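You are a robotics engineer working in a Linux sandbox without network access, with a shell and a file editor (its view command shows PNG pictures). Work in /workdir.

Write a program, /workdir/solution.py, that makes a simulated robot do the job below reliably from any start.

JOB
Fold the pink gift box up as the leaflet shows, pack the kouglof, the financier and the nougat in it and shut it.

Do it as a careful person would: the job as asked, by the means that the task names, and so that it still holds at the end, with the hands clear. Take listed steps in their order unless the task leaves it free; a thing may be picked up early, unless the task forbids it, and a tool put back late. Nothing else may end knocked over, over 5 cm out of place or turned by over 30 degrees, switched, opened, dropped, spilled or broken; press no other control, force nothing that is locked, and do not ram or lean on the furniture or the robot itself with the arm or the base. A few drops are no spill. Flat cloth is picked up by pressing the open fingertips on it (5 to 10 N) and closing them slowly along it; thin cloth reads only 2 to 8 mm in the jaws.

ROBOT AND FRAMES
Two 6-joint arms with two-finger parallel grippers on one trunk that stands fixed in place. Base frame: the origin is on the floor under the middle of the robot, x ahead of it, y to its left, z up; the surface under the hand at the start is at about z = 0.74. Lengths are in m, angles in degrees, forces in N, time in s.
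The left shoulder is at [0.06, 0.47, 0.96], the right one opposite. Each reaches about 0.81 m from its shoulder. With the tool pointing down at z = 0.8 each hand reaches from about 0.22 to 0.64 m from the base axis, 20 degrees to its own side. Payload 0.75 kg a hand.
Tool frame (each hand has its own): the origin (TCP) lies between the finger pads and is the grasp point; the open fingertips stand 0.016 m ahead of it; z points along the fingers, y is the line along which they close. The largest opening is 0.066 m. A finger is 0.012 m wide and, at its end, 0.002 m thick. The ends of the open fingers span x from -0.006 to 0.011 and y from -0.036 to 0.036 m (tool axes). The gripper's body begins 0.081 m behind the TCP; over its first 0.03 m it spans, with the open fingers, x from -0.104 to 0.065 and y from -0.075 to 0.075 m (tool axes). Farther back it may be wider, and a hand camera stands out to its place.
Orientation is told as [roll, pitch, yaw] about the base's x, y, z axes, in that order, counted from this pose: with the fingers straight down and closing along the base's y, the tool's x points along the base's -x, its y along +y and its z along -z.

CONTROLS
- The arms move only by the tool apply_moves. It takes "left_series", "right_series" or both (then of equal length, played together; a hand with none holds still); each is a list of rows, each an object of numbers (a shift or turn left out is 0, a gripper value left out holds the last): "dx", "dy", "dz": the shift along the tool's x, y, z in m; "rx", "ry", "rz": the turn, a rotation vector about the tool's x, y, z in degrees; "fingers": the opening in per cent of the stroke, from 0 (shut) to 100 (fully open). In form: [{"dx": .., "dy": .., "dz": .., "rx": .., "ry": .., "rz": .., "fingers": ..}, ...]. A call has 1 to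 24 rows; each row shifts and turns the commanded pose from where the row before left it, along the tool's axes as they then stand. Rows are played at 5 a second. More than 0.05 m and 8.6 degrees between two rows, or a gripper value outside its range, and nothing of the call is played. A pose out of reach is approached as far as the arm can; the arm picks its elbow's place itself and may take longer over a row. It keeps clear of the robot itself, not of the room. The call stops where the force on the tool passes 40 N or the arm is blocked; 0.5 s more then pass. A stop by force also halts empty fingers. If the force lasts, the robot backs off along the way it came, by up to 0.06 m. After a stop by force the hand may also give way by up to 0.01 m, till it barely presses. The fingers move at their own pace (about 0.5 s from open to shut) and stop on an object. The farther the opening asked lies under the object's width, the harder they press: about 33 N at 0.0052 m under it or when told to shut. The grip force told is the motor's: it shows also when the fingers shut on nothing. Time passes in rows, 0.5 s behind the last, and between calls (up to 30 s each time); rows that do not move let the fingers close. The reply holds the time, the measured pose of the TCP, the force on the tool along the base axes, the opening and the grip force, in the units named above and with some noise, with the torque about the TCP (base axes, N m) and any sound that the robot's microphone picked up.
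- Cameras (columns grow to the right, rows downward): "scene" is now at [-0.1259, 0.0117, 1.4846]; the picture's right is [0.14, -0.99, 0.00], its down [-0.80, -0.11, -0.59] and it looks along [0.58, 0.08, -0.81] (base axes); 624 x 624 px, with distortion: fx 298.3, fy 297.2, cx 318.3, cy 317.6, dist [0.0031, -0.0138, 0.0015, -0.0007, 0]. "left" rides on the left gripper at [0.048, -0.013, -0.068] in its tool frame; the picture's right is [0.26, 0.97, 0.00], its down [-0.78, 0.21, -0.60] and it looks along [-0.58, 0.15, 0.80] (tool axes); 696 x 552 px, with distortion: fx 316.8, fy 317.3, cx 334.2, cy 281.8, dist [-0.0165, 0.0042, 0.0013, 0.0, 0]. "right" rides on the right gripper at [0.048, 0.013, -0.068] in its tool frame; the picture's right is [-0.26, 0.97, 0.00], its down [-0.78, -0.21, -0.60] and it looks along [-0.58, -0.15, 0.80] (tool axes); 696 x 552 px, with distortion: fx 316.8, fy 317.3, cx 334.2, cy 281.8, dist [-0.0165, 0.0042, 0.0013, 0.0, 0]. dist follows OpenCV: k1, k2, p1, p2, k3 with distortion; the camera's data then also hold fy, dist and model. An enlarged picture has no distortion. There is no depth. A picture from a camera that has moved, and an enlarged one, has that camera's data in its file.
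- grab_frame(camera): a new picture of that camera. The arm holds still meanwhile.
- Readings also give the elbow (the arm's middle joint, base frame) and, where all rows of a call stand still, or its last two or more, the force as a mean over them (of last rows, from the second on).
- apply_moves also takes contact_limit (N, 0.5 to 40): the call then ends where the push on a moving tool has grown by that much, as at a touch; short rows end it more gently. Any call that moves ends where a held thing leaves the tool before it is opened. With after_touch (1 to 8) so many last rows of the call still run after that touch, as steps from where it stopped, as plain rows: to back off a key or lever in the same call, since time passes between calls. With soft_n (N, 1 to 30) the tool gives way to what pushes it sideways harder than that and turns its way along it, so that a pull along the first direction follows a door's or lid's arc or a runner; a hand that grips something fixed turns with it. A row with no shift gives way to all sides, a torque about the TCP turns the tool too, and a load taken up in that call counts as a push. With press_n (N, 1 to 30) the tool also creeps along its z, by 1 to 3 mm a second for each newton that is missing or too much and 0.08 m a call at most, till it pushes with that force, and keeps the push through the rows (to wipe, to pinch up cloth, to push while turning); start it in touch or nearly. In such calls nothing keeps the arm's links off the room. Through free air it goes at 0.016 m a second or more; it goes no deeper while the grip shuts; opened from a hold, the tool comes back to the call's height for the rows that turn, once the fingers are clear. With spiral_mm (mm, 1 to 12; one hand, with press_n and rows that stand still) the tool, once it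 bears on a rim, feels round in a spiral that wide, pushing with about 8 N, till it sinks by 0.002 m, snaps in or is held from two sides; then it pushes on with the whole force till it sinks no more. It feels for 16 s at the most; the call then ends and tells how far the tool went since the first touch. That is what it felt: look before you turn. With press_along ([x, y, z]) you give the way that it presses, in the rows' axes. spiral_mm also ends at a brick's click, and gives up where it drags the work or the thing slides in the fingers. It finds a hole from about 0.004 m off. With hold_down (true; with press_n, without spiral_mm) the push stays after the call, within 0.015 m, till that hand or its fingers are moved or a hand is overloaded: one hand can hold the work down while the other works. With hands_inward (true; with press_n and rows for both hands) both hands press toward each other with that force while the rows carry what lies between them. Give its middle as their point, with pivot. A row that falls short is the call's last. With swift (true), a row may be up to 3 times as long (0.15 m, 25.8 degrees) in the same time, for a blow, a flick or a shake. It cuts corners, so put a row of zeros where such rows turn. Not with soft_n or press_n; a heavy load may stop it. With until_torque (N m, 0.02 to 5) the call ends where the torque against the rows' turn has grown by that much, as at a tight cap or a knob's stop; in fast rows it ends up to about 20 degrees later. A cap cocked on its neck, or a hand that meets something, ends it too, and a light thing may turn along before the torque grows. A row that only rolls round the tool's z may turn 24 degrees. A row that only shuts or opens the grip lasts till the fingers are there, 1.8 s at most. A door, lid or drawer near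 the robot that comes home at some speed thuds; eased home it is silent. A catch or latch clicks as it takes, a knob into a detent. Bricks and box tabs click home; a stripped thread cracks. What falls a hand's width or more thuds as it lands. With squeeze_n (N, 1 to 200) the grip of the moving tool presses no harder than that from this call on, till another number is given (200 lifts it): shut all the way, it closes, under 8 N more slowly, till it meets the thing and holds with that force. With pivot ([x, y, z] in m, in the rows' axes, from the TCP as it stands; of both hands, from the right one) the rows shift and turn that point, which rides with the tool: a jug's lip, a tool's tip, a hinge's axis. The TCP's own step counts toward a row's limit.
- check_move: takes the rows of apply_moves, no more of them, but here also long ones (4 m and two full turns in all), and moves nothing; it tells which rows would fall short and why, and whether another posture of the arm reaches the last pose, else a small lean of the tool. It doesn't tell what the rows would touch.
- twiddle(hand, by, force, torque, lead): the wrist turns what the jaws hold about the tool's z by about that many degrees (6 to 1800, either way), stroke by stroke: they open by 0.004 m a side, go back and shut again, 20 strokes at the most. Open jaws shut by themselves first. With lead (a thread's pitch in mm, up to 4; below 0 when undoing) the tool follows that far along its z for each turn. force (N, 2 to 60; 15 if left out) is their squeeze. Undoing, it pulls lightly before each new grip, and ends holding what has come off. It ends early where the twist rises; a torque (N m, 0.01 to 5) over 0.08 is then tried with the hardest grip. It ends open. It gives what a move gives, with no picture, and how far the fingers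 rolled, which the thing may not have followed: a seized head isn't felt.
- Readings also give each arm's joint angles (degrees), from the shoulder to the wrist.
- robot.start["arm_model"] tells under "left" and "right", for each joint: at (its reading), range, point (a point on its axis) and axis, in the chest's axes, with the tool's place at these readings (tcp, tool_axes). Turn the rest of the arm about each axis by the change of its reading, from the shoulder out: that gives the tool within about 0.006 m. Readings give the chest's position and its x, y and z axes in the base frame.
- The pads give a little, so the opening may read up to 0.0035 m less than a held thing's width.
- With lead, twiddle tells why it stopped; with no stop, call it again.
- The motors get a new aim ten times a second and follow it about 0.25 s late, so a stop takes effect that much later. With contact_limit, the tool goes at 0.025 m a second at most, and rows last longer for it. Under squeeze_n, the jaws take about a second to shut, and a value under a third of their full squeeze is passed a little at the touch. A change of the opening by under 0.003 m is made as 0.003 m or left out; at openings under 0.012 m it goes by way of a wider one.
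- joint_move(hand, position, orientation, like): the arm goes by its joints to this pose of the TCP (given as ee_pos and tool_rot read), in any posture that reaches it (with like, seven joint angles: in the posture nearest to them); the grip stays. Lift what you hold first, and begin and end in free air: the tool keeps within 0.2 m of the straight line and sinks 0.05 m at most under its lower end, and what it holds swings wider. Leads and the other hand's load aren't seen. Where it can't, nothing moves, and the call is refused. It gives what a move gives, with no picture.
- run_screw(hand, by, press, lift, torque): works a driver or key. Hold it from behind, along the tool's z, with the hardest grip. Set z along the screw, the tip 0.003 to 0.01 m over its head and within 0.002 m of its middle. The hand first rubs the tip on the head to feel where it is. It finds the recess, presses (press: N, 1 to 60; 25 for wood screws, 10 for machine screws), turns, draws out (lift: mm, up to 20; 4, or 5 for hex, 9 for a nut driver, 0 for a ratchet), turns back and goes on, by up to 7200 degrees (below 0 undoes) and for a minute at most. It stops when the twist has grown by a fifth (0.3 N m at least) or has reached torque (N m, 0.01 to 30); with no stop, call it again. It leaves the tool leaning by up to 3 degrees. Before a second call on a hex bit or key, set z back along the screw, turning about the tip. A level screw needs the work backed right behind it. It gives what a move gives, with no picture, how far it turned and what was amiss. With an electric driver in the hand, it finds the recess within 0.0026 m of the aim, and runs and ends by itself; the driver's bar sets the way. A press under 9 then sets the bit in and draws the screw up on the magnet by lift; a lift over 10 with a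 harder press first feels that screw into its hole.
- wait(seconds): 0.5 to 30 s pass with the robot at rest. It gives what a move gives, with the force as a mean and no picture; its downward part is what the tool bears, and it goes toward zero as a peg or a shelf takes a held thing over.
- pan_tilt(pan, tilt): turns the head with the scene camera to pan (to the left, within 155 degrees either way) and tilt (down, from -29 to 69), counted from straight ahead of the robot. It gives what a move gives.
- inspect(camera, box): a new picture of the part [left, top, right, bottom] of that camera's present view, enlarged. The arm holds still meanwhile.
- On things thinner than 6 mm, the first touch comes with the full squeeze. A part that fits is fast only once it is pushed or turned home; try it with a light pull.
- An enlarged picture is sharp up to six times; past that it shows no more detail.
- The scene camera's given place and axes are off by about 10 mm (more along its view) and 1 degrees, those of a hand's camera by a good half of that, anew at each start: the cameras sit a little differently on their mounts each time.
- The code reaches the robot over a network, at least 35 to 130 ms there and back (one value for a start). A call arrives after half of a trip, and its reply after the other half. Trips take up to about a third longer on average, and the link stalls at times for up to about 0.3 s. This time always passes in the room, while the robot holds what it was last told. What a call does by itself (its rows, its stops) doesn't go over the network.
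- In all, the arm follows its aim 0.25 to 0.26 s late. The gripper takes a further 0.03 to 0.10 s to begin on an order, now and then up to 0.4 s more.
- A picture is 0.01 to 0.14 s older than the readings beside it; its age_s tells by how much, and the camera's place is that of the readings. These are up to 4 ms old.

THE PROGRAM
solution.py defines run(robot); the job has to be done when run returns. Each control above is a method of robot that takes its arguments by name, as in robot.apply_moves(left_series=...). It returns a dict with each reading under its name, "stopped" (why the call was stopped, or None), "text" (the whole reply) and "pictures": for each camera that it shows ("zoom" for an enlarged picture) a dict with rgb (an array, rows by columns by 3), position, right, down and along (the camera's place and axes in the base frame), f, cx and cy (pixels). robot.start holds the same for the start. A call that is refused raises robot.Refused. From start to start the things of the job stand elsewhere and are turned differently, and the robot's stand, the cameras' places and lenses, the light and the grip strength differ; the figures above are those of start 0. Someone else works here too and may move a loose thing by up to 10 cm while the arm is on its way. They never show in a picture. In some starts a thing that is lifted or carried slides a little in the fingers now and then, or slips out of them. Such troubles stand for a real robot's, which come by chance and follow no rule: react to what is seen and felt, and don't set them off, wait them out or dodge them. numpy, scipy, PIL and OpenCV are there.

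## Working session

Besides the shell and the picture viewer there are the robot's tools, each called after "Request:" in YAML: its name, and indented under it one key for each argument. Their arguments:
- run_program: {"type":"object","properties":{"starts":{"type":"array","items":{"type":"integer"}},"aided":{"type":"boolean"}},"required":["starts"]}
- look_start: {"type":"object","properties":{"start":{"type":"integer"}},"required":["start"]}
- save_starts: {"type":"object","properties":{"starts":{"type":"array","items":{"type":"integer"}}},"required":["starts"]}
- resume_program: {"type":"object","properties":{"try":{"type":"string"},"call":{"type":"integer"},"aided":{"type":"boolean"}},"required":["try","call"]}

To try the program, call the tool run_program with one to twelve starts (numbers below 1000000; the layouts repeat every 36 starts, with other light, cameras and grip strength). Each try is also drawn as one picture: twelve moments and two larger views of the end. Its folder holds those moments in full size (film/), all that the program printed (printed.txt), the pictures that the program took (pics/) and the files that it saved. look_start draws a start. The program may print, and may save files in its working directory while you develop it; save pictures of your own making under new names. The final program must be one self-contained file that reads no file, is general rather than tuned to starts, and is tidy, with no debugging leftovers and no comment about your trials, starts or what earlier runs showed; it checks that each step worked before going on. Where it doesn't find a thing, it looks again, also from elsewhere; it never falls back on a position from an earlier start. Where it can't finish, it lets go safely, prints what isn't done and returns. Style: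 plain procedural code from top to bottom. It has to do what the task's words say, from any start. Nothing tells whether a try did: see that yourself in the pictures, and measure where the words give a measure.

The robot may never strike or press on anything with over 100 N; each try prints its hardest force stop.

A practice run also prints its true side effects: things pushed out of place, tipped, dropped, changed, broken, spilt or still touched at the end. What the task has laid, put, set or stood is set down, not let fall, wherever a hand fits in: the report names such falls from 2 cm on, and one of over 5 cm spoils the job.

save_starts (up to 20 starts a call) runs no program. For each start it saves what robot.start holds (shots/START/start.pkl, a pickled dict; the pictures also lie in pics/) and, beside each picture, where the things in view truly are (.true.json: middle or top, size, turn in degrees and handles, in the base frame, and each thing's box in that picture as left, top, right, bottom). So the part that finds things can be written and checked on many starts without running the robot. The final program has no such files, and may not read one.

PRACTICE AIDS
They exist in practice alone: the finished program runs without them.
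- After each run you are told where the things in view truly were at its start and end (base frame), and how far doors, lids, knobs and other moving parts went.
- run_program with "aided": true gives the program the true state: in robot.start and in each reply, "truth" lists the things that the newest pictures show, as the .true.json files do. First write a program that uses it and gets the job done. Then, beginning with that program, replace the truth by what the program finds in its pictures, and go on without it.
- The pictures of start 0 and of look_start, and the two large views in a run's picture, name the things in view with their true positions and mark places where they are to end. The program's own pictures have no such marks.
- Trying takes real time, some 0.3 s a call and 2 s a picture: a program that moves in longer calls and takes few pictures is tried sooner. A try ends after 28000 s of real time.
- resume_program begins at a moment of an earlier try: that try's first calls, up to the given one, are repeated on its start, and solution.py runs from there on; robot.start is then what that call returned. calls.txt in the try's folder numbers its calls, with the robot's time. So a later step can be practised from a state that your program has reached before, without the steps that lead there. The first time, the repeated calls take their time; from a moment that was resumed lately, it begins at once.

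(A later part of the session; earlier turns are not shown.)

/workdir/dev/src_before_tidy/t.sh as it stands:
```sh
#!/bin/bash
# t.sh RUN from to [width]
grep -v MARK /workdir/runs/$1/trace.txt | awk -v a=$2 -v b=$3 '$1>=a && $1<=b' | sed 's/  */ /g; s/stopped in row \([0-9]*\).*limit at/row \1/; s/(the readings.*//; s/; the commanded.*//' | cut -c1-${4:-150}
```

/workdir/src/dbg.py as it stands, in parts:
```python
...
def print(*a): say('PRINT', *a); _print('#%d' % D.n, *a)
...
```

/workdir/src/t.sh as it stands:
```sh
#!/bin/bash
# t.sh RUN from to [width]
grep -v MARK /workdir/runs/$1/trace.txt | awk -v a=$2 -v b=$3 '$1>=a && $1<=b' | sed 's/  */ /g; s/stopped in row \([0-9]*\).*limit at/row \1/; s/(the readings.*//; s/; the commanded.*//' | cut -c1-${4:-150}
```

```bash
cd /workdir/src; cat cz_room.py bz_things.py; cat dbg.py; cat mk.sh exn.py
```

```text
# ---------------------------------------------------------------- room for the hands

HAND_BLOCKS = np.array([((-34, -75, -116), (27, 75, -97)), ((-108, -21, -151), (-34, 21, -112)),
                        ((28, -23, -100), (66, 23, -60)), ((-35, -35, -250), (35, 35, -116)),
                        ((-25, -30, -97), (22, 30, -60))], float)
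HAND_POINTS = np.concatenate([list(itertools.product(*[np.linspace(a, b, 2 + int((b - a) / 22)) for a, b in zip(*block)]))
                              for block in HAND_BLOCKS] + [[(0, 0, -depth) for depth in range(20, 60, 10)]])
PLATFORM = vec(170, 833)  # the front and the top of the robot's stand


def panel_points(number, panel, spacing=9):
    outline = panel.outline[:, :2].astype(np.float32)
    grid = itertools.product(*[np.arange(low + 4, high, spacing) for low, high in zip(outline.min(0), outline.max(0))])
    inside = [(u, v, CARD / 2) for u, v in grid if cv2.pointPolygonTest(outline, (float(u), float(v)), False) > 0]
    return np.array(inside + list(BORDER_POINT[BORDER_PANEL == number]))


PANEL_POINTS = {name: panel_points(number, panel) for number, (name, panel) in enumerate(PANELS.items())}


def box_points(folds=None, ignore=()):
    placed = placements({**state.box, **(folds or {})})
    return np.concatenate([PANEL_POINTS[name] @ axes.T + shift for name, (axes, shift) in placed.items()
                           if name not in ignore])


def hand_points(pose):
    return pose[0] + HAND_POINTS @ pose[1].T


def distance_to_hand(waypoint, points, tips=0):
    """How near the points come to the hand, leaving out the fingers' last `tips` mm."""
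    local = (points - waypoint.pose[0]) @ waypoint.pose[1]
    local = local[np.sum((local + 120 * Z) ** 2, axis=1) < 170 ** 2]
    depth, opening = -local[:, 2], OPEN if waypoint.opening is None else waypoint.opening
    taper = np.clip(depth, 0, 71)
    fingers = np.column_stack([np.abs(local[:, 0] + taper / 20) - TIP_HALF_WIDTH - 0.31 * taper,
                               np.abs(np.abs(local[:, 1]) - opening / 2 - 1 - taper / 5) - 1 - taper / 5,
                               np.maximum(tips - depth, depth - 97)])
    outside = np.concatenate([np.maximum(HAND_BLOCKS[:4, :1] - local, local - HAND_BLOCKS[:4, 1:]), [fingers]])
    return np.min(np.linalg.norm(np.maximum(outside, 0), axis=2) + np.minimum(outside.max(2), 0), initial=40)


def distance_to_cake(waypoint, points):
    """How near the points come to a cake in the fingers."""
    if not state.carrying:
        return np.inf
    apart = points - waypoint.pose[0]
    return np.maximum(np.hypot(*apart.T[:2]) - 34, np.abs(apart[:, 2] - 7) - 12).min()


def margins(hand, waypoint, cloud, tips, apart=True):
    """What is left to the joints' limits and to all that the hand might hit; 15 is ample."""
    q = np.nan_to_num(inverse(hand, waypoint.pose) - state.arms[hand].offset, nan=-200)
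    body = commanded = hand_points(waypoint.pose)
    if waypoint.push.any():
        commanded = hand_points(forward(hand, q + state.arms[hand].offset + deflection(hand, q, waypoint.push)))
    commanded = np.r_[commanded, waypoint.pose[0] + np.outer((-0.5, 0.5), waypoint.pose[1][:, 1]) * (waypoint.opening or 0)]
    other = hand_points(state.arms["left" if hand == "right" else "right"].aim)
    joints = np.minimum(q - JOINT_LOW, JOINT_HIGH - q) * (1, 2, 1, 1, 1, 1)
    joints[2] = min(joints[2], (UPPER_ARM + FOREARM) * (1 - cos((q[2] - ELBOW_SET) / 2)))
    room = np.r_[joints,
                 np.maximum(commanded[:, 0] - PLATFORM[0], commanded[:, 2] - PLATFORM[1]).min() - 12,
                 body[:, 2].min() - TABLE - 5,
                 distance_to_hand(waypoint, state.obstacles, tips) - 6]
    return np.r_[room, distance_to_hand(waypoint, other) - 12 if apart else 40,
                 min(distance_to_hand(waypoint, cloud, tips) * 1.2, distance_to_cake(waypoint, cloud))]


def strain(hand, waypoints, cloud, tips=22, moved=()):
    """Zero for waypoints with ample room; it grows as they come near a limit or a thing.

    If the box goes along with the last waypoints, `moved` holds its points for each of them.
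    """
    clouds = [cloud] * (len(waypoints) - len(moved)) + list(moved)
    least = np.min([margins(hand, waypoint, points, tips, points is cloud)
                    for waypoint, points in zip(waypoints, clouds)], axis=0)
    jumps = np.diff([inverse(hand, waypoint.pose) for waypoint in waypoints], axis=0)
    return (np.sum(np.maximum(15 - least, 0) ** 2)
            + 1000 * (np.any(least[:6] < (0, 0, 0, 40, 6, 0)) or np.any(np.abs(jumps) > 140)))


def easiest(hand, plan, *choices, ignore=(), folds=None, way=()):
    """The choices for which plan(*choices) gives the waypoints with the most room; earlier ones are preferred.

    If the box goes along with the last waypoints, `way` holds its place for each of them.
    """
    cloud, moved = box_points(folds, ignore), [box_points(dict(zip(("x", "y", "yaw"), stop)), ignore) for stop in way]
    options, best = list(itertools.product(*choices)), (np.inf, None)
    for rank, option in enumerate(options):
        toll = 8 * rank / len(options) + 40 * ((hand, plan.__qualname__, option) in state.bad_choices)
        if toll < best[0]:
            best = min(best, (toll + strain(hand, plan(*option), cloud, moved=moved), option))
    state.choices.append((hand, plan.__qualname__, best[1]))
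    return best[1]


def travel(hand, goal):
    """Go to a waypoint through free air, over or around whatever is in the way."""
    anchor(hand)
    state.arms[hand].sag = np.zeros(6)
    start, cloud, routes = here(hand), box_points(), []
    for rise, toward, bow in ((0, 0, 0), (0, 40, 0), (0, 0, 60), (0, 0, 120), (40, 0, 0), (40, 0, 100), (50, 50, 0),
                              (100, 0, 0), (100, 100, 0), (150, 60, 0), (170, 170, 0), (230, 0, 0)):
        top = max(start.pose[0][2], goal.pose[0][2]) + rise
        way = [key(k.pose[0] + Z * (top - k.pose[0][2]) * (rise > 0) + vec(-0.3, 0.4 * HANDS[hand], 0) * toward
                   * (k.pose[0][0] > 300), k.pose[1], goal.opening) for k in (start, goal)]
        if bow:
            point, axes = forward(hand, np.nan_to_num(inverse(hand, way[0].pose) + inverse(hand, way[1].pose)) / 2)
            way.insert(1, key((point[0] - bow, point[1], top), axes, goal.opening))
        if all(reachable(hand, k.pose) for k in (*way, goal)):
            rows = [row for a, b in zip([start] + way, way + [goal]) for row in joint_rows(hand, a, b)] or [goal]
            routes.append((strain(hand, rows, cloud, 0) + 2 * len(rows), len(routes), rows))
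    if not routes:
        raise Trouble("the %s arm does not reach %s" % (hand, np.round(goal.pose[0])))
    play({hand: min(routes)[2]})


# ---------------------------------------------------------------- the other things on the table

CAKES = {"financier": vec(56, 28, 18), "kouglof": vec(46, 46, 23), "nougat": vec(32, 32, 21)}
DISH_TOP = TABLE + 4


def top_view(view, image, centre, reach, cell):
    """A level square about `centre` as an image shows it; its columns grow with x, its rows with y."""
    grid = cell * np.arange(-(reach // cell), reach // cell + 1)
    points = centre + np.dstack([*np.meshgrid(grid, grid), np.zeros((len(grid),) * 2)])
    return sample(image, project(view, points)), points


def rectangle(centre, length, width, yaw):
    return centre + np.array([(1, 1, 0), (1, -1, 0), (-1, -1, 0), (-1, 1, 0)]) * (length / 2, width / 2, 0) @ turn(Z, yaw).T


def slopes(image, blur):
    smooth = cv2.GaussianBlur(image.astype(np.float32), (0, 0), blur)
    return np.dstack(np.gradient(smooth))


def cake_pattern(name, yaw, cell, slant):
    """The outline of a cake's top, and of its sides if its foot shows shifted by `slant`."""
    half = int(44 / cell)
    if name == "kouglof":
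        radius = cell * np.hypot(*np.mgrid[-half:half + 1, -half:half + 1])
        shape = np.interp(radius, (5, 8, 15, 21), (-1.5, 1, 1, 0))
    else:
        top = rectangle(0, *(CAKES[name][:2] - 1), yaw)[:, :2]
        outline = cv2.convexHull(np.float32(np.r_[top, top + slant[:2]]))[:, 0]
        shape = silhouette([outline / cell + half], (2 * half + 1,) * 2)
    edges = slopes(shape, 1)
    return edges / np.linalg.norm(edges, axis=2).sum()


def match_cake(view, name, near, reach):
    """The cake in a picture, within `reach` of a place: how well it matches (up to 1), its foot and its yaw."""
    height, cell, sight = CAKES[name][2], 1 if reach < 60 else 2, view.pose[0] - near
    rgb, points = top_view(view, view.rgb, near + Z * height, reach + 44, cell)
    red, green, blue = np.moveaxis(np.log(rgb + 25), -1, 0)
    blur = 2.2 if name == "financier" and sight[2] < 300 else 1.2
    edges = slopes(4 * (green - red) if name == "financier" else np.minimum(green, blue), blur / cell) / cell
    edges /= np.maximum(np.linalg.norm(edges, axis=2, keepdims=True), 0.025)
    found, half = [], int(44 / cell)
    slants = [0 * sight] + [np.clip(0.9 * height * sight / sight[2], -14, 14)] * (name == "financier")
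    for yaw, slant in itertools.product(range(0, {"financier": 180, "kouglof": 1, "nougat": 90}[name], 3 * cell), slants):
        _, best, _, (i, j) = cv2.minMaxLoc(cv2.matchTemplate(edges, cake_pattern(name, yaw, cell, slant), cv2.TM_CCORR))
        found.append(SimpleNamespace(quality=best, foot=points[j + half, i + half] - Z * height, yaw=yaw))
    return max(found, key=lambda cake: cake.quality)


def largest_patch(mask, points):
    """The table points of a mask's largest connected part, thin lines left out."""
    count, labels, stats, _ = cv2.connectedComponentsWithStats(cv2.morphologyEx(np.uint8(mask), cv2.MORPH_OPEN, np.ones((5, 5))))
    return points[labels == 1 + np.argmax(stats[1:, cv2.CC_STAT_AREA])] if count > 1 else np.zeros((0, 3))


def filled(centre, length, width, yaw, spacing=12):
    """Points that cover a level rectangle."""
    sides = [np.linspace(-size / 2, size / 2, 2 + int(size / spacing)) for size in (length, width)]
    return centre + np.array(list(itertools.product(*sides, [0]))) @ turn(Z, yaw).T


def bounding_rectangle(points, height):
    centre, size, yaw = cv2.minAreaRect(points[:, :2].astype(np.float32))
    return vec(*centre, TABLE + height), *size, yaw


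def survey_table():
    """Find the dish, the slate and the leaflet, which the box and the hands have to keep clear of."""
    for view in overviews():
        layers, points = top_view(view, np.dstack([view.rgb, view.colours[..., 0]]), vec(450, 100, TABLE), 560, 3)
        red, green, blue = np.moveaxis(np.log(layers[..., :3] + 8), -1, 0)
        x, y = points[..., 0], points[..., 1]
        table = (x > 215) & (x < 740)
        tint = blue - green + 0.5 * (red - green)
        gold = (tint < np.median(tint[table]) - 0.22) & (red > np.median(red[table]) - 0.3)
        dish = largest_patch(table & (y < 150) & gold, points)
        if len(dish) * 9 > 12000:
            break
    else:
        raise Trouble("the cake dish is not in sight")
    centre, length, width, yaw = bounding_rectangle(dish, 5)
    state.dish = np.r_[filled(centre, length + 4, width + 4, yaw), filled(centre + 20 * Z, length - 50, width - 50, yaw)]
    state.fixtures = np.zeros((0, 3))
    slate = largest_patch((x > 290) & (x < 660) & (y > 300) & (red < np.median(red[table]) - 0.3), points)
    if len(slate):
        slate = slate[slate[:, 1] < slate[:, 1].min() + 50]
        state.fixtures = filled(vec(slate[:, 0].mean() - 10, slate[:, 1].min() + 40, TABLE + 5), 310, 84, 0)
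    blank = silhouette([(c[:, :2] - points[0, 0, :2]) / 3 for c in corners(state.box)], x.shape)
    drawings = (layers[..., 3] > 0.9) & (x > 500) & (y > -200) & (y < slate[:, 1].min(initial=600) - 30)
    drawings &= ~cv2.dilate(blank, np.ones((7, 7))).astype(bool)
    drawings = points[cv2.erode(np.uint8(drawings), np.ones((9, 9))) > 0]
    state.leaflet = drawings[:, 0].min() - 28 if len(drawings) else 700
    across = drawings[drawings[:, 0] < state.leaflet + 140, 1] if len(drawings) else vec(0, 300)
    sheet = [(state.leaflet + 0.2 * z, y, TABLE + z) for y in np.arange(across.min() - 40, across.max() + 50, 15)
             for z in range(0, 281, 20)]
    state.fixtures = np.r_[state.fixtures, sheet]
    state.obstacles = np.r_[state.fixtures, state.dish]


def support(view, box):
    """How much of the outline that should be in sight a picture bears out, up to 1."""
    strength, due, _ = evidence(view, box)
    return np.sum(strength > 0.3) / (8 + due.sum())


def look(loose=None, *alternatives, suspects=()):
    """Bring the box's model up to date.

    `loose` gives the range of each hinge that may have turned far, each alternative other angles that hinges may have taken;
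    the hinges in `suspects` are checked even if the picture casts no doubt on them.
    """
    def picture(guesses):
        return close_up(np.vstack([part for guess in guesses for part in corners(guess)]), 60)

    def best(boxes):
        return max(boxes, key=lambda box: agreement(view, box))

    guesses = [state.box, *[{**state.box, **angles} for angles in alternatives]]
    view = picture(guesses)
    box = best([read_box(view, guess, loose or {}) for guess in guesses])
    if support(view, box) > 0.7:
        box = revised(view, box, suspects)
    if support(view, box) < 0.78:
        overview = photograph("scene")
        guesses = [state.box, *[search(overview, guess, 130, range(-40, 41, 4))[0] for guess in (*guesses, box)]]
        view = picture(guesses)
        box = best([box] + [read_box(view, guess, loose or {}) for guess in guesses])
        guesses = [box, state.box] if support(view, box) < 0.7 else [box]
        box = best([revised(view, refined(view, guess, ()), suspects) for guess in guesses])
    if support(view, box) < 0.45:
        raise Trouble("the box is not in sight")
    state.box = box


# ---- development aids
import pickle, base64, zlib, time, traceback, inspect as _inspect
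np.set_printoptions(linewidth=200, suppress=True, precision=1)
D = SimpleNamespace(n=0, log=[], views=[], truth={}, last=[], t0=time.time(), shown={}, off=None, stack=[], trace=set(), cheat=False, lines=[], part=0, dry=False, tb=None)
def say(*a): D.lines.append('%4d %s' % (D.n, ' '.join(map(str, a))))
_print = print
def print(*a): say('PRINT', *a); _print('#%d' % D.n, *a)
_call = call
def call(name, **arguments):
    r = _call(name, **arguments); D.n += 1
    if r.get('pictures'):
        D.last = r.get('truth', [])
        for t in D.last: D.truth[t['name'].replace('pink gift box ', '')] = t
    if name == 'apply_moves':
        D.log.append((D.n, list(D.stack), [k[:-7] for k in arguments if k.endswith('_series')], {h: (a.command, a.aim, a.push, a.way.copy(), a.sag.copy(), a.offset.copy(), a.opening) for h, a in state.arms.items()},
                      {k: v for k, v in r.items() if k not in ('pictures', 'truth', 'text')}))
    for l in r['text'].split('\n'):
        if 'heard' in l: say('   ', l[:120])
    if r.get('stopped'): say('    STOP', r['stopped'][:160])
    return r
_as_view = as_view
def as_view(picture, camera):
    p = {**picture, 'rgb': cv2.imencode('.jpg', picture['rgb'][..., ::-1], [cv2.IMWRITE_JPEG_QUALITY, 96, cv2.IMWRITE_JPEG_SAMPLING_FACTOR, cv2.IMWRITE_JPEG_SAMPLING_FACTOR_444])[1]}
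    D.views.append((D.n, camera, p, {k: x for k, x in state.reading.items() if k not in ('pictures', 'truth', 'text')}, dict(getattr(state, 'box', {})), D.last, dict(state.mounts), {h: a.offset for h, a in state.arms.items()}))
    return _as_view(picture, camera)
def dump():
    pickle.dump((D.log, D.views), open('log%02d.pkl' % D.part, 'wb')); D.part += 1; D.log, D.views = [], []
    open('trace.txt', 'w').write('\n'.join(D.lines) + '\n')
def mark(name):
    s = {k: v for k, v in vars(state).items() if k not in ('robot', 'reading', 'shots')}
    if 'overview' in s: s['overview'] = SimpleNamespace(**{**vars(s['overview']), 'rgb': np.zeros((624, 1, 1), 'u1'), 'colours': None})
    open('mark_%s.txt' % name, 'w').write(base64.b64encode(zlib.compress(pickle.dumps((D.n, s, D.off, name)))).decode())
    say('MARK', name, 'call', D.n, 'clock', state.reading.get('clock'), 'real %.0f' % (time.time() - D.t0))
def restore(robot):
    text = RESUME if RESUME != 1 else RESUMES[min(RESUMES, key=lambda t: abs(t - (robot.start.get('clock') or robot.wait(seconds=0.5)['clock'])))]
    D.n, s, D.off, name = pickle.loads(zlib.decompress(base64.b64decode(text)))
    state.locked = set(); state.standing = set(); vars(state).update(wish=None, bad_places=[], choices=[], bad_choices=[]); vars(state).update(s); [vars(a).setdefault('held_at',0) for a in state.arms.values()]; state.robot = robot; state.shots = []; state.reading = robot.start
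    if 'left_ee_pos' not in robot.start: call('wait', seconds=0.5)
    return name
NAMES = {'front wall': 'front', 'back wall': 'back', 'tuck flap': 'flap'}
for _s in ('left', 'right'): NAMES.update({_s + ' outer wall': _s + ' outer', _s + ' wall top': _s + ' top', _s + ' inner wall': _s + ' inner', _s + ' lid wing': _s + ' wing'})
def truth_box(last=None, box=None):
    b = dict(box if box is not None else state.box); last = D.last if last is None else last
    for t in last:
        n = t['name'].replace('pink gift box ', '')
        if n == 'pink gift box': b['x'], b['y'], b['yaw'], b['tilt'] = t['centre'][0] * 1000, t['centre'][1] * 1000, t['yaw'], t['tilt']
        if 'now' in t and NAMES.get(n, n) in PANELS: b[NAMES.get(n, n)] = t['now']
    return b
def abbr(h): return ''.join(w[0] for w in h.split()) if ' ' in h else h
def short(b):
    ch = [h for h in HINGES if abs(D.shown.get(h, 0) - b[h]) > 2.5]; D.shown.update({h: b[h] for h in ch})
    return '(%.0f %.0f %.0f%s) ' % (b['x'], b['y'], b['yaw'], ' tilt %s' % b['tilt'] if b.get('tilt') else '') + ' '.join('%s %.0f' % (abbr(h), b[h]) for h in ch)
def tips():
    B = turn(Z, state.box['yaw']); out = []
    for h, a in state.arms.items():
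        if a.aim[0][2] < TABLE + 230:
            p = actual(h)[0]; f = lambda v: '%.0f %.0f %.0f' % tuple(B.T @ v)
            out.append('%s[%s e %s F %s g%.0f]' % (h[0], f(p - at(0, 0, 0)), f(p - a.aim[0]), f(force(h)), gap(h)))
    return ' '.join(out)
def peek(tag):
    if D.truth or RESUME: close_up(np.vstack(corners(state.box)), 40); D.tb = truth_box(box=D.tb)
    say('   ', tag, short(D.tb) if D.truth else '', tips())
_support = support
def support(v, b): state.support = _support(v, b); return state.support
_look = look
def look(loose=None, *alt, **o):
    _look(loose, *alt, **o); b = state.box
    if not D.truth: return say('    look', short(b), 'q %.2f' % state.support)
    t = D.tb = truth_box(box=D.tb)
    if D.off is None: D.off = place() - place(t)
    e = place() - place(t) - D.off
    fresh = truth_box(box={})
    bad = [h for h in HINGES if h in fresh and abs(b[h] - t[h]) > (5 if h in (loose or ()) else 9)]
    if loose or bad or spread_of(e) > 7 or state.support < 0.7:
        say('    look', short(t), '| q %.2f' % state.support, 'E %s' % e if spread_of(e) > 7 else '', *['%s %.0f!%.0f' % (abbr(h), b[h], t[h]) for h in bad])
    if D.cheat:
        b.update({h: t[h] for h in bad if abs(b[h] - t[h]) > 10})
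        if spread_of(e) > 18: b.update(zip(('x', 'y', 'yaw'), place(t) + D.off))
MN = ['q1', 'q2', 'q3', 'q4', 'q5', 'q6', 'plat', 'table', 'things', 'other', 'box']
def note(hand, what, keys, cloud, tips, limit, moved=()):
    m = np.min([margins(hand, k, c, tips, c is cloud) for k, c in zip(keys, [cloud] * (len(keys) - len(moved)) + list(moved))], axis=0)
    bad = ' '.join('%s %.0f' % (n, v) for n, v in zip(MN, m) if v < limit)
    if bad: say('    plan', hand[0], what, '|', bad)
_easiest = easiest
def easiest(hand, plan, *choices, **o):
    best = _easiest(hand, plan, *choices, **o); keys = plan(*best); cloud = box_points(o.get('folds'), o.get('ignore', ()))
    note(hand, str(best).replace(' ', ''), keys, cloud, 22, 5, [box_points(dict(zip(("x", "y", "yaw"), s)), o.get('ignore', ())) for s in o.get('way', ())])
    return best
_play = play
def play(paths, **o):
    caller = _inspect.stack(0)[1].function
    if caller == 'travel':
        for h, rows in paths.items(): note(h, 'travel', rows, box_points(), 0, -1)
    _play(paths, **o)
    if caller == 'move' and D.stack and D.stack[-1] in D.trace and _inspect.stack(0)[2].function == D.stack[-1]: (wall(next(iter(paths)), 'L') if D.stack[-1] in ('crease_top', 'roll_over', 'click_home') else 0, D.stack[-1] in ('crease_top', 'roll_over', 'click_home')) [1] or peek('L%d' % (_inspect.stack(0)[2].lineno - globals()['_' + D.stack[-1]].__code__.co_firstlineno))
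_rest = rest
def rest(seconds): _rest(seconds); D.dry or peek('peak')
def wrapped(name):
    f = globals()['_' + name] = globals()[name]
    def g(*a, **k):
        D.dry or D.stack or mark('c%d' % D.n) or D.lines.pop()
        say('  ' * len(D.stack) + name, *[np.round(x) if isinstance(x, np.ndarray) else x for x in a[:3] if isinstance(x, (str, int, np.ndarray))]); D.stack.append(name)
        try: return f(*a, **k)
        finally: D.stack.pop()
    globals()[name] = g
for _n in 'calibrate slide carry tip_up lift_lid overfold_back fold_front fold_ear raise_side square_back crease_top roll_over click_home bend_wing pinch_wing bend_flap pack shut_lid press_lid withdraw'.split(): wrapped(_n)
_press = press
def press(hand, *a): _press(hand, *a); say('    pressed', tips())
_grip = grip
def grip(hand, n): _grip(hand, n); say('    grip', tips())
_find_cake = find_cake
def find_cake(name):
    c = _find_cake(name); t = D.truth.get(name)
    say('    cake', name, 'q %.2f' % c.quality, np.round(c.foot[:2]), c.yaw, t and (t['centre'], t['yaw'], t['tilt'])); return c
STAGES = ['begin(robot)', 'get_ready()'] + [l.strip() for l in SOURCE_FOLD.strip().split('\n')] + ['pass', 'pack_cakes()', 'pass', 'shut_box()']
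def run(robot):
    try:
        first = 0
        if RESUME: restore(robot); first = state.stage
        if EXP:
            try: exec(EXP, globals())
            finally: _print('\n'.join(l[5:] for l in D.lines if 'MARK' not in l)[-QUIET:])
            return
        i, again = first, 0
        while i < min(len(STAGES), LAST):
            state.stage, state.robot = i, robot
            if i: say('==', i, STAGES[i]); D.dry or (mark('s%d' % i if not again else 'r%d' % i), dump())
            try: exec(STAGES[i], globals(), {'robot': robot}); i += 1
            except Trouble as trouble:
                if not 2 <= i <= 12 or again == 2 or D.dry: raise
                again += 1; i = 2; start_over(trouble)
        print('END', state.reading.get('clock'), 'real %.0f' % (time.time() - D.t0))
    except Trouble as trouble:
        print('NOT DONE stage', state.stage, trouble); D.dry or withdraw()
    except Exception:
        print(traceback.format_exc()[-700:])
    finally: D.dry or (mark('end'), dump())
LAST, EXP, QUIET = 99, None, 1
def wall(hand, tag=''):
    close_up(np.vstack(corners(state.box)), 40); t = D.tb = truth_box(box=D.tb); o, p, i = [t[hand + n] for n in (' outer', ' top', ' inner')]
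    say(tag, '%.1f %.1f %.1f' % (o, p, i), 'tab %.1f %.1f' % tuple(chain_point((58.1, o), (6.9, p), (58.3, i)) * (-1, 1) + (0, 1.5)), 'ears %.0f %.0f' % (t[hand + ' front ear'], t[hand + ' back ear']), re.search(hand[0] + r'\[.*?\]|$', tips())[0])
#!/bin/bash
# mk.sh [-f] | [-r RUNDIR MARK] [python statements]
cd /workdir/src
P="a_base.py b_see.py bz_things.py c_cal.py cy_station.py cz_room.py d_ops.py e_fold.py f_pack.py g_job.py"
if [ "$1" = "-f" ]; then cat $P > ../solution.py; python3 -m py_compile ../solution.py; exit; fi
R="RESUME = None"
if [ "$1" = "-r" ]; then d=$(ls -d /workdir/runs/$2* | head -1); R="RESUME = '$(cat $d/mark_$3.txt)'"; grep "MARK $3 " $d/trace.txt; shift 3; fi
{ cat $P; echo; echo "SOURCE_FOLD = '''$(sed -n '/^def fold_walls/,/^$/p' g_job.py | sed '1d')'''"; cat dbg.py; echo "$R"; echo "$@"; } > ../solution.py
python3 -m py_compile ../solution.py
"""exn.py file.py 'statements' RUN:CALL ... : one dev build that resumes from any of several marks"""
import sys,subprocess
f,st,*ms=sys.argv[1:]
d={}
for m in ms:
    run,c=m.split(':'); n=c.lstrip('c')
    if c[0]=='s': n=[l.split()[0] for l in open('/workdir/runs/%s/trace.txt'%run) if 'MARK %s '%c in l][0]
    else: c='c'+n
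    t=[float(l.split()[1]) for l in open('/workdir/runs/%s/calls.txt'%run) if l.split()[0]==n][0]
    d[t]=open('/workdir/runs/%s/mark_%s.txt'%(run,c)).read(); print(run,n,t)
code="RESUMES=%r\nRESUME=1\n"%d+("EXP=%r\n"%open(f).read() if f!='-' else '')+st
subprocess.run(['./mk.sh']); open('/workdir/solution.py','a').write(code+'\n')
```

```bash
cd /workdir/runs; ls | tail -30; cat 114_start22/printed.txt; echo ----; cat 114_start20/printed.txt; echo ----; cat 114_start27/printed.txt; echo; df -h /workdir | tail -1
```

```text
111_start44
111_start45
111_start53
112_start39
113_start42
114_start20
114_start21
114_start22
114_start23
114_start24
114_start25
114_start26
114_start27
114_start28
114_start29
115_start20
115_start22
115_start24
115_start27
115_start29
116_start24
117_start24
118_start24
119_start24
120_start24
121_start24
122_start29
123_start24
124_start24
125_start24
While lifting the lid: a move was stopped: stopped in row 1 (right hand): the force on the tool passed its limit at 40 N (the readings are from after the stop); the commanded pose is now the measured one.
While locking the right wall: the box has been moved.
The folding is taken up anew: locking the right wall did not work.
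The folding is taken up anew: folding the right front ear did not work.
Not done: folding the box, packing the cakes, shutting the box (a wall has fallen back).
----
While locking the right wall: a move was stopped: stopped in row 10 (left hand): the force on the tool passed its limit at 40 N (the readings are from after the stop); the commanded pose is now the measured one.
While locking the right wall: a move was stopped: stopped in row 10 (left hand): the force on the tool passed its limit at 40 N (the readings are from after the stop); the commanded pose is now the measured one.
While locking the right wall: a move was stopped: stopped in row 8 (right hand): the force on the tool passed its limit at 45 N (the readings are from after the stop); the commanded pose is now the measured one.
The folding is taken up anew: locking the right wall did not work.
The folding is taken up anew: locking the right wall did not work.
While packing the cakes: the cake has slipped out of the fingers.
The box is folded, packed and shut.
----
While folding the right back ear: a move was stopped: stopped in row 3 (left hand): the force on the tool passed its limit at 43 N (the readings are from after the stop); the commanded pose is now the measured one.
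While locking the right wall: a move was stopped: stopped in row 4 (right hand): the force on the tool passed its limit at 40 N (the readings are from after the stop); the commanded pose is now the measured one.
While packing the cakes: the cake has slipped out of the fingers.
While packing the cakes: the cake has slipped out of the fingers.
While packing the cakes: the nougat is not in sight.
Not done: packing the cakes, shutting the box (the nougat is not in sight).

/dev/vda        252G   13G   69G  16% /
```

```bash
cd /workdir/src; cat sheet.py; ls ../runs/114_start22 ../runs/114_start22/pics | tr '\n' ' ' | cut -c1-3000; echo; sed -n 380,440p ../runs/114_start22/calls.txt | cut -c1-60 | paste - - - 
```

```text
# sheet.py RUN first last [cols] [size]: the program's own pictures -> /tmp/o.png
import sys,glob,cv2,numpy as np,os
run,a,b=sys.argv[1],int(sys.argv[2]),int(sys.argv[3]); cols=int(sys.argv[4]) if len(sys.argv)>4 else 4; S=int(sys.argv[5]) if len(sys.argv)>5 else 320
fs=sorted((int(os.path.basename(f).split('_')[0]),f) for f in glob.glob('/workdir/runs/%s/pics/*.png'%run))
out=[]
for n,f in fs:
    if a<=n<=b and ('scene' not in f or os.environ.get('ALL')):
        im=cv2.imread(f); im=cv2.resize(im,(S,S),interpolation=cv2.INTER_AREA); cv2.putText(im,os.path.basename(f)[:-4],(4,16),0,0.55,(0,255,255),2); out.append(im)
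out=out[:cols*4]; out+=[np.zeros((S,S,3),'u1')]*(-len(out)%cols)
cv2.imwrite('/tmp/o.png',np.vstack([np.hstack(out[i:i+cols]) for i in range(0,len(out),cols)])); print(len(out))
../runs/114_start22: calls.txt film film.png pics printed.txt solution.py  ../runs/114_start22/pics: 000_left.json 000_left.png 000_right.json 000_right.png 000_scene.json 000_scene.png 003_scene.json 003_scene.png 004_zoom.json 004_zoom.png 008_left.json 008_left.png 011_left.json 011_left.png 013_left.json 013_left.png 017_left.json 017_left.png 020_left.json 020_left.png 022_left.json 022_left.png 025_left.json 025_left.png 027_left.json 027_left.png 032_scene.json 032_scene.png 036_scene.json 036_scene.png 038_scene.json 038_scene.png 039_zoom.json 039_zoom.png 043_right.json 043_right.png 046_right.json 046_right.png 048_right.json 048_right.png 051_right.json 051_right.png 054_right.json 054_right.png 056_right.json 056_right.png 058_right.json 058_right.png 061_right.json 061_right.png 065_scene.json 065_scene.png 068_zoom.json 068_zoom.png 072_zoom.json 072_zoom.png 091_zoom.json 091_zoom.png 093_zoom.json 093_zoom.png 095_zoom.json 095_zoom.png 098_zoom.json 098_zoom.png 1004_zoom.json 1004_zoom.png 1005_zoom.json 1005_zoom.png 1009_zoom.json 1009_zoom.png 1019_zoom.json 1019_zoom.png 1028_zoom.json 1028_zoom.png 1036_zoom.json 1036_zoom.png 1037_zoom.json 1037_zoom.png 1042_zoom.json 1042_zoom.png 1052_zoom.json 1052_zoom.png 1061_zoom.json 1061_zoom.png 1069_zoom.json 1069_zoom.png 1070_zoom.json 1070_zoom.png 1073_zoom.json 1073_zoom.png 1078_zoom.json 1078_zoom.png 108_zoom.json 108_zoom.png 1092_zoom.json 1092_zoom.png 109_zoom.json 109_zoom.png 1103_zoom.json 1103_zoom.png 1110_zoom.json 1110_zoom.png 1111_zoom.json 1111_zoom.png 1112_zoom.json 1112_zoom.png 1115_zoom.json 1115_zoom.png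 1124_zoom.json 1124_zoom.png 1125_zoom.json 1125_zoom.png 1128_zoom.json 1128_zoom.png 1136_zoom.json 1136_zoom.png 113_zoom.json 113_zoom.png 1148_zoom.json 1148_zoom.png 1155_zoom.json 1155_zoom.png 1156_zoom.json 1156_zoom.png 1159_zoom.json 1159_zoom.png 1166_zoom.json 1166_zoom.png 1167_zoom.json 1167_zoom.png 1170_zoom.json 1170_zoom.png 1176_zoom.json 1176_zoom.png 1187_zoom.json 1187_zoom.png 1194_zoom.json 1194_zoom.png 1195_zoom.json 1195_zoom.png 1198_zoom.json 1198_zoom.png 1207_zoom.json 1207_zoom.png 1208_zoom.json 1208_zoom.png 1211_zoom.json 1211_zoom.png 1217_zoom.json 1217_zoom.png 1226_zoom.json 1226_zoom.png 1233_zoom.json 1233_zoom.png 1234_zoom.json 1234_zoom.png 1237_zoom.json 1237_zoom.png 123_zoom.json 123_zoom.png 1244_zoom.json 1244_zoom.png 1245_zoom.json 1245_zoom.png 1248_zoom.json 1248_zoom.png 1256_zoom.json 1256_zoom.png 1265_zoom.json 1265_zoom.png 1266_scene.json 1266_scene.png 1267_zoom.json 1267_zoom.png 1274_zoom.json 1274_zoom.png 1275_zoom.json 1275_zoom.png 1276_zoom.json 1276_zoom.png 1279_zoom.json 1279_zoom.png 1285_zoom.json 1285_zoom.png 1294_zoom.json 1294_zoom.png 1301_zoom.json 1301_zoom.png 1302_zoom.json 1302_zoom.png 1305_zoom.json 1305_zoom.png 1312_zoom.json 1312_zoom.png 1321_zoom.json 1321_zoom.png 1322_scene.json 1322_scene.png 1323_zoom.json 1323_zoom.png 152_zoom.json 152_zoom.png 175_zoom.j

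380 655.8 s apply_moves	381 656.8 s apply_moves	382 658.0 s apply_moves
383 658.9 s apply_moves	384 659.7 s apply_moves	385 660.5 s apply_moves
386 661.2 s apply_moves	387 661.3 s inspect	388 662.4 s joint_move
389 666.3 s apply_moves	390 667.0 s apply_moves	391 668.0 s apply_moves
392 669.0 s apply_moves	393 670.0 s apply_moves	394 671.3 s apply_moves
395 673.9 s apply_moves	396 676.3 s apply_moves	397 684.8 s wait
398 687.4 s apply_moves	399 687.5 s inspect	400 689.4 s apply_moves
401 690.6 s apply_moves	402 691.4 s joint_move	403 695.3 s apply_moves
404 696.1 s joint_move	405 700.0 s apply_moves	406 700.1 s inspect
407 706.5 s inspect	408 707.7 s joint_move	409 712.1 s apply_moves
410 712.1 s inspect	411 714.4 s apply_moves	412 715.4 s apply_moves
413 716.5 s apply_moves	414 717.5 s apply_moves	415 718.3 s apply_moves
416 719.1 s apply_moves	417 719.8 s apply_moves	418 720.6 s apply_moves
419 721.4 s apply_moves	420 722.1 s apply_moves	421 722.2 s inspect
422 724.5 s joint_move	423 727.9 s apply_moves	424 729.0 s apply_moves
425 730.0 s apply_moves	426 731.0 s apply_moves	427 731.9 s apply_moves
428 737.3 s apply_moves	429 746.9 s wait	430 748.7 s apply_moves
431 749.6 s apply_moves	432 749.7 s inspect	433 752.2 s apply_moves
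434 753.4 s apply_moves	435 754.2 s joint_move	436 758.4 s apply_moves
437 759.2 s joint_move	438 763.0 s apply_moves	439 763.1 s inspect
440 764.7 s joint_move		
```

```bash
cd /workdir/src; python3 sheet.py 114_start22 330 560 5 330
```

```text
20
```

View /tmp/o.png

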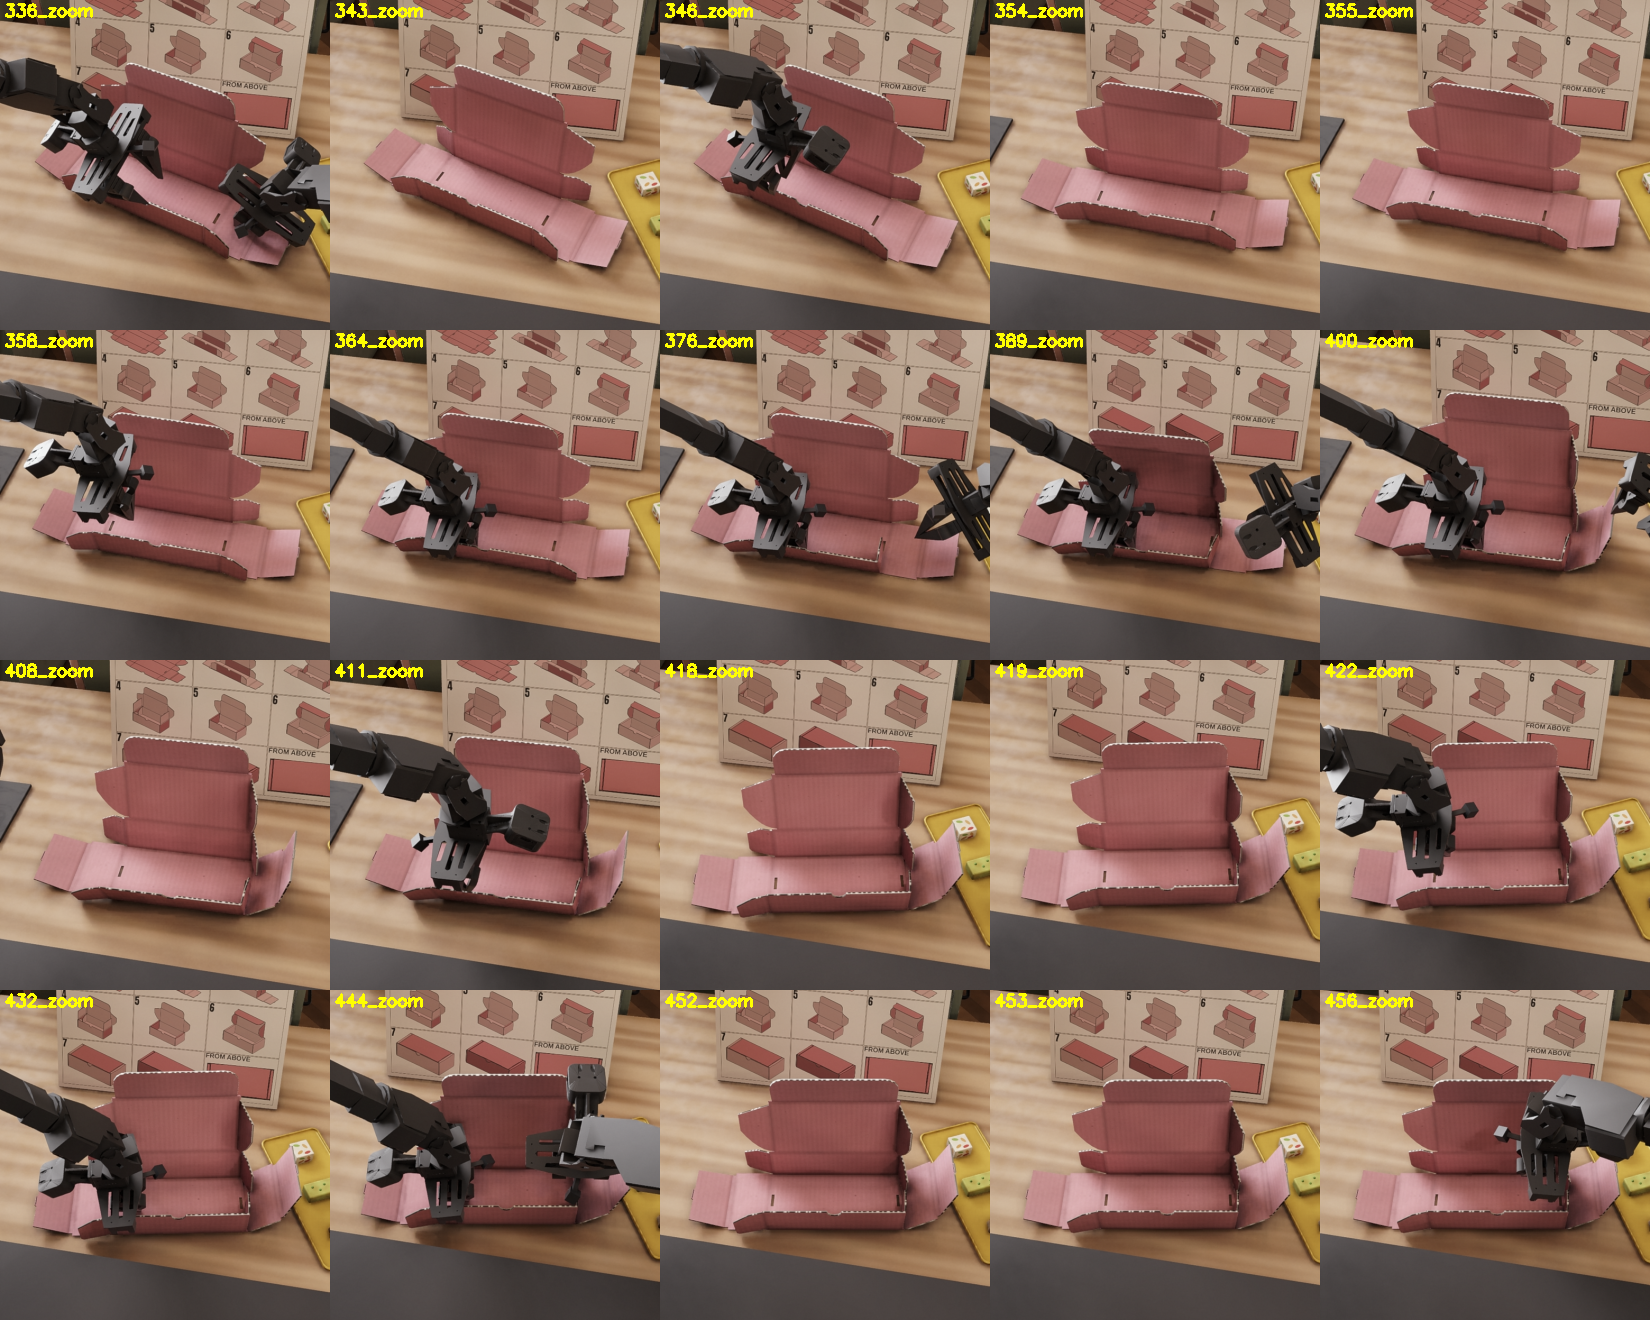

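```bash
cd /workdir/src; python3 sheet.py 114_start22 456 700 5 330; python3 - <<'E'
import cv2,numpy as np
ims=[cv2.imread('/workdir/runs/114_start22/pics/%d_zoom.png'%n) for n in (389,408,432,444)]
print([i.shape for i in ims])
ims=[cv2.resize(i,(700,700)) for i in ims]
cv2.imwrite('/tmp/p.png',np.vstack([np.hstack(ims[:2]),np.hstack(ims[2:])]))
E
```

```text
20
[(624, 624, 3), (624, 624, 3), (624, 624, 3), (624, 624, 3)]
```

View /tmp/o.png

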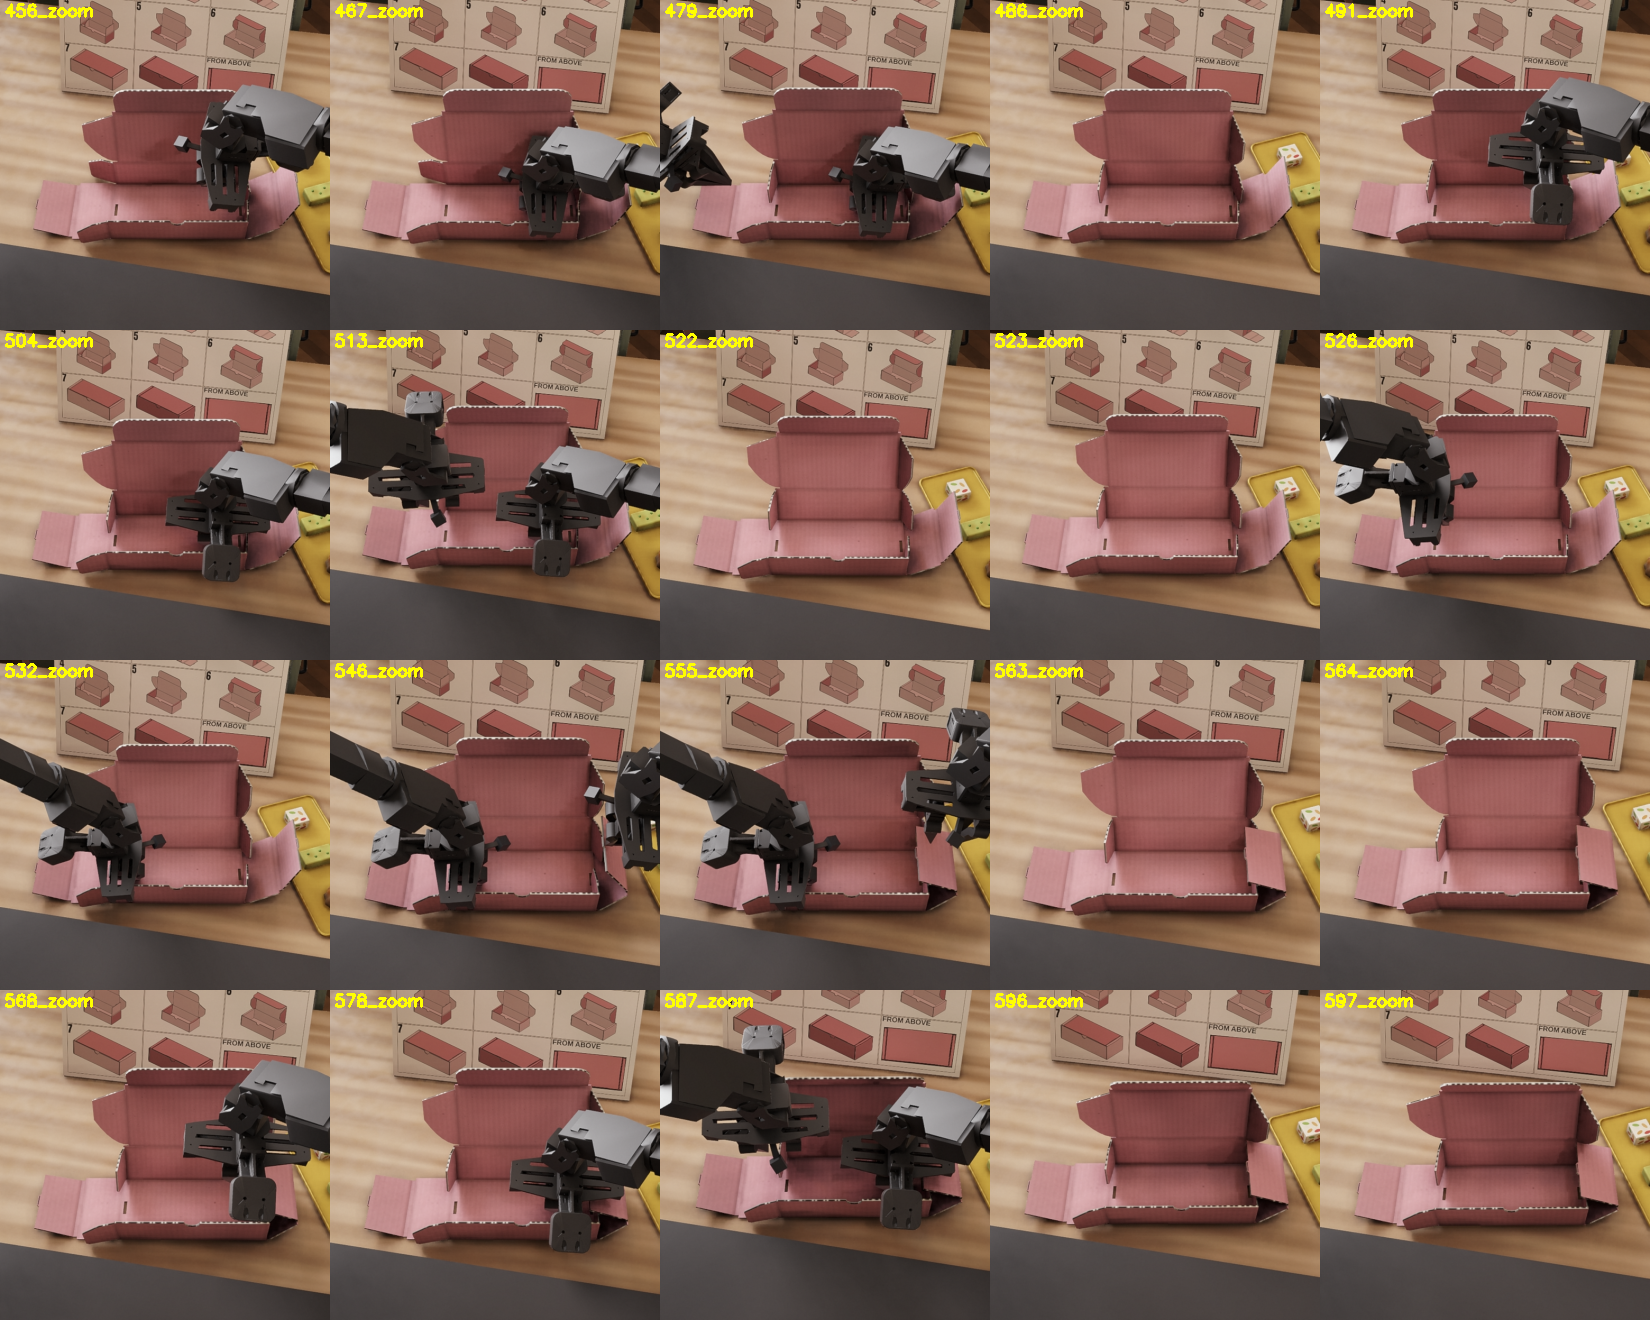

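```bash
cd /workdir/src; ./t.sh 115_start20 150 200 170; echo; ./t.sh 115_start24 385 470 170; echo; ./t.sh 115_start29 480 560 170
```

```text
 160 peak (312 204 -63) flap 14 l[-28 233 6 e -8 7 1 F 2 12 14 g50] r[83 -19 2 e -1 -0 2 F 7 -7 28 g0]
 170 peak (312 204 -62) flap 46 l[-28 227 19 e -8 9 3 F -2 9 28 g49] r[83 -19 2 e -1 0 2 F 5 -6 27 g0]
 173 look (312 204 -62) flap 23 | q 0.95 
 173 lift_lid
 183 peak (306 206 -60 tilt 5) front 5 back 101 lid 4 flap 8 l[-5 7 141 e -5 -2 -9 F 2 5 -5 g2] r[81 -19 5 e -4 -1 4 F 3 -5 26 g0]
 185 STOP row 1 40 N 
 185 PRINT While lifting the lid: a move was stopped: row 1 40 N 
 185 withdraw
 194 look (314 207 -63) back 53 lid -0 flap 16 | q 0.97 flap -27!16
 195 look (314 207 -63) | q 0.98 flap -27!16

 385 peak (400 230 -106) back 89 lid -22 l[29 -1 33 e -6 -1 -3 F 0 -1 1 g41] r[135 6 -0 e 1 -0 0 F 1 -1 26 g0]
 388 look (400 230 -106) | q 0.91 
 395 look (400 228 -106) | q 0.91 
 410 pressed r[135 6 -0 e -0 1 0 F 1 -1 25 g0]
 411 fold_front
 421 peak (400 228 -106) l[27 0 32 e -8 -0 -4 F 0 1 1 g41] r[134 7 -0 e -0 1 0 F 2 -2 26 g0]
 424 look (400 228 -106) | q 0.92 
 431 look (400 228 -106) | q 0.91 
 431 PRINT The folding is taken up anew: folding the front wall did not work.
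 431 withdraw
 432 == 2 raise_back()
 432 == 3 raise_front()
 432 carry [ 380. 200. -107.]
 433 look (400 228 -106) | q 0.92 
 440 grip l[-41 95 175 e -1 2 0 F -0 -0 0 g2]
 445 tip_up left front
 461 peak (384 198 -107) front 12 l[-96 -76 11 e -1 1 1 F 0 -7 24 g61]
 470 peak (385 198 -107) front 39 l[-95 -71 24 e -0 -1 -0 F 0 -8 27 g55]

 484 grip l[-106 26 31 e -0 -3 -2 F 2 1 0 g2] r[50 -5 3 e 1 -1 0 F 0 -1 22 g0]
 487 peak (322 108 -82) back 93 lbe 94 rbe 88 l[-102 17 23 e -0 -4 -3 F 2 7 11 g2] r[50 -6 3 e 1 -1 1 F 1 -1 23 g0]
 489 look (322 108 -82) back 86 lbe 85 rbe 84 | q 0.94 
 505 pressed l[-64 -10 4 e 1 0 1 F 3 1 22 g0]
 506 crease_top right
 518 STOP row 2 40 N 
 518 PRINT While locking the right wall: a move was stopped: row 2 40 N 
 518 withdraw
 527 look (322 108 -81) | q 0.95 
 535 pressed l[-65 -10 4 e 0 -0 0 F 5 1 22 g0]
 536 square_back right
 536 plan r (20,1) | box -4
 544 grip l[-65 -11 4 e 0 -0 0 F 4 2 18 g0] r[103 30 34 e -2 2 1 F 1 -1 1 g2]
 547 peak (320 107 -82) back 93 rbe 95 ro 50 ri 18 l[-66 -11 4 e 0 -1 1 F 4 -0 21 g0] r[100 17 27 e -2 -4 1 F -3 8 8 g2]
 549 look (320 108 -82) back 86 rbe 84 | q 0.94 back 80!86 rt 11!1
 556 look (319 109 -82) | q 0.96 
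```

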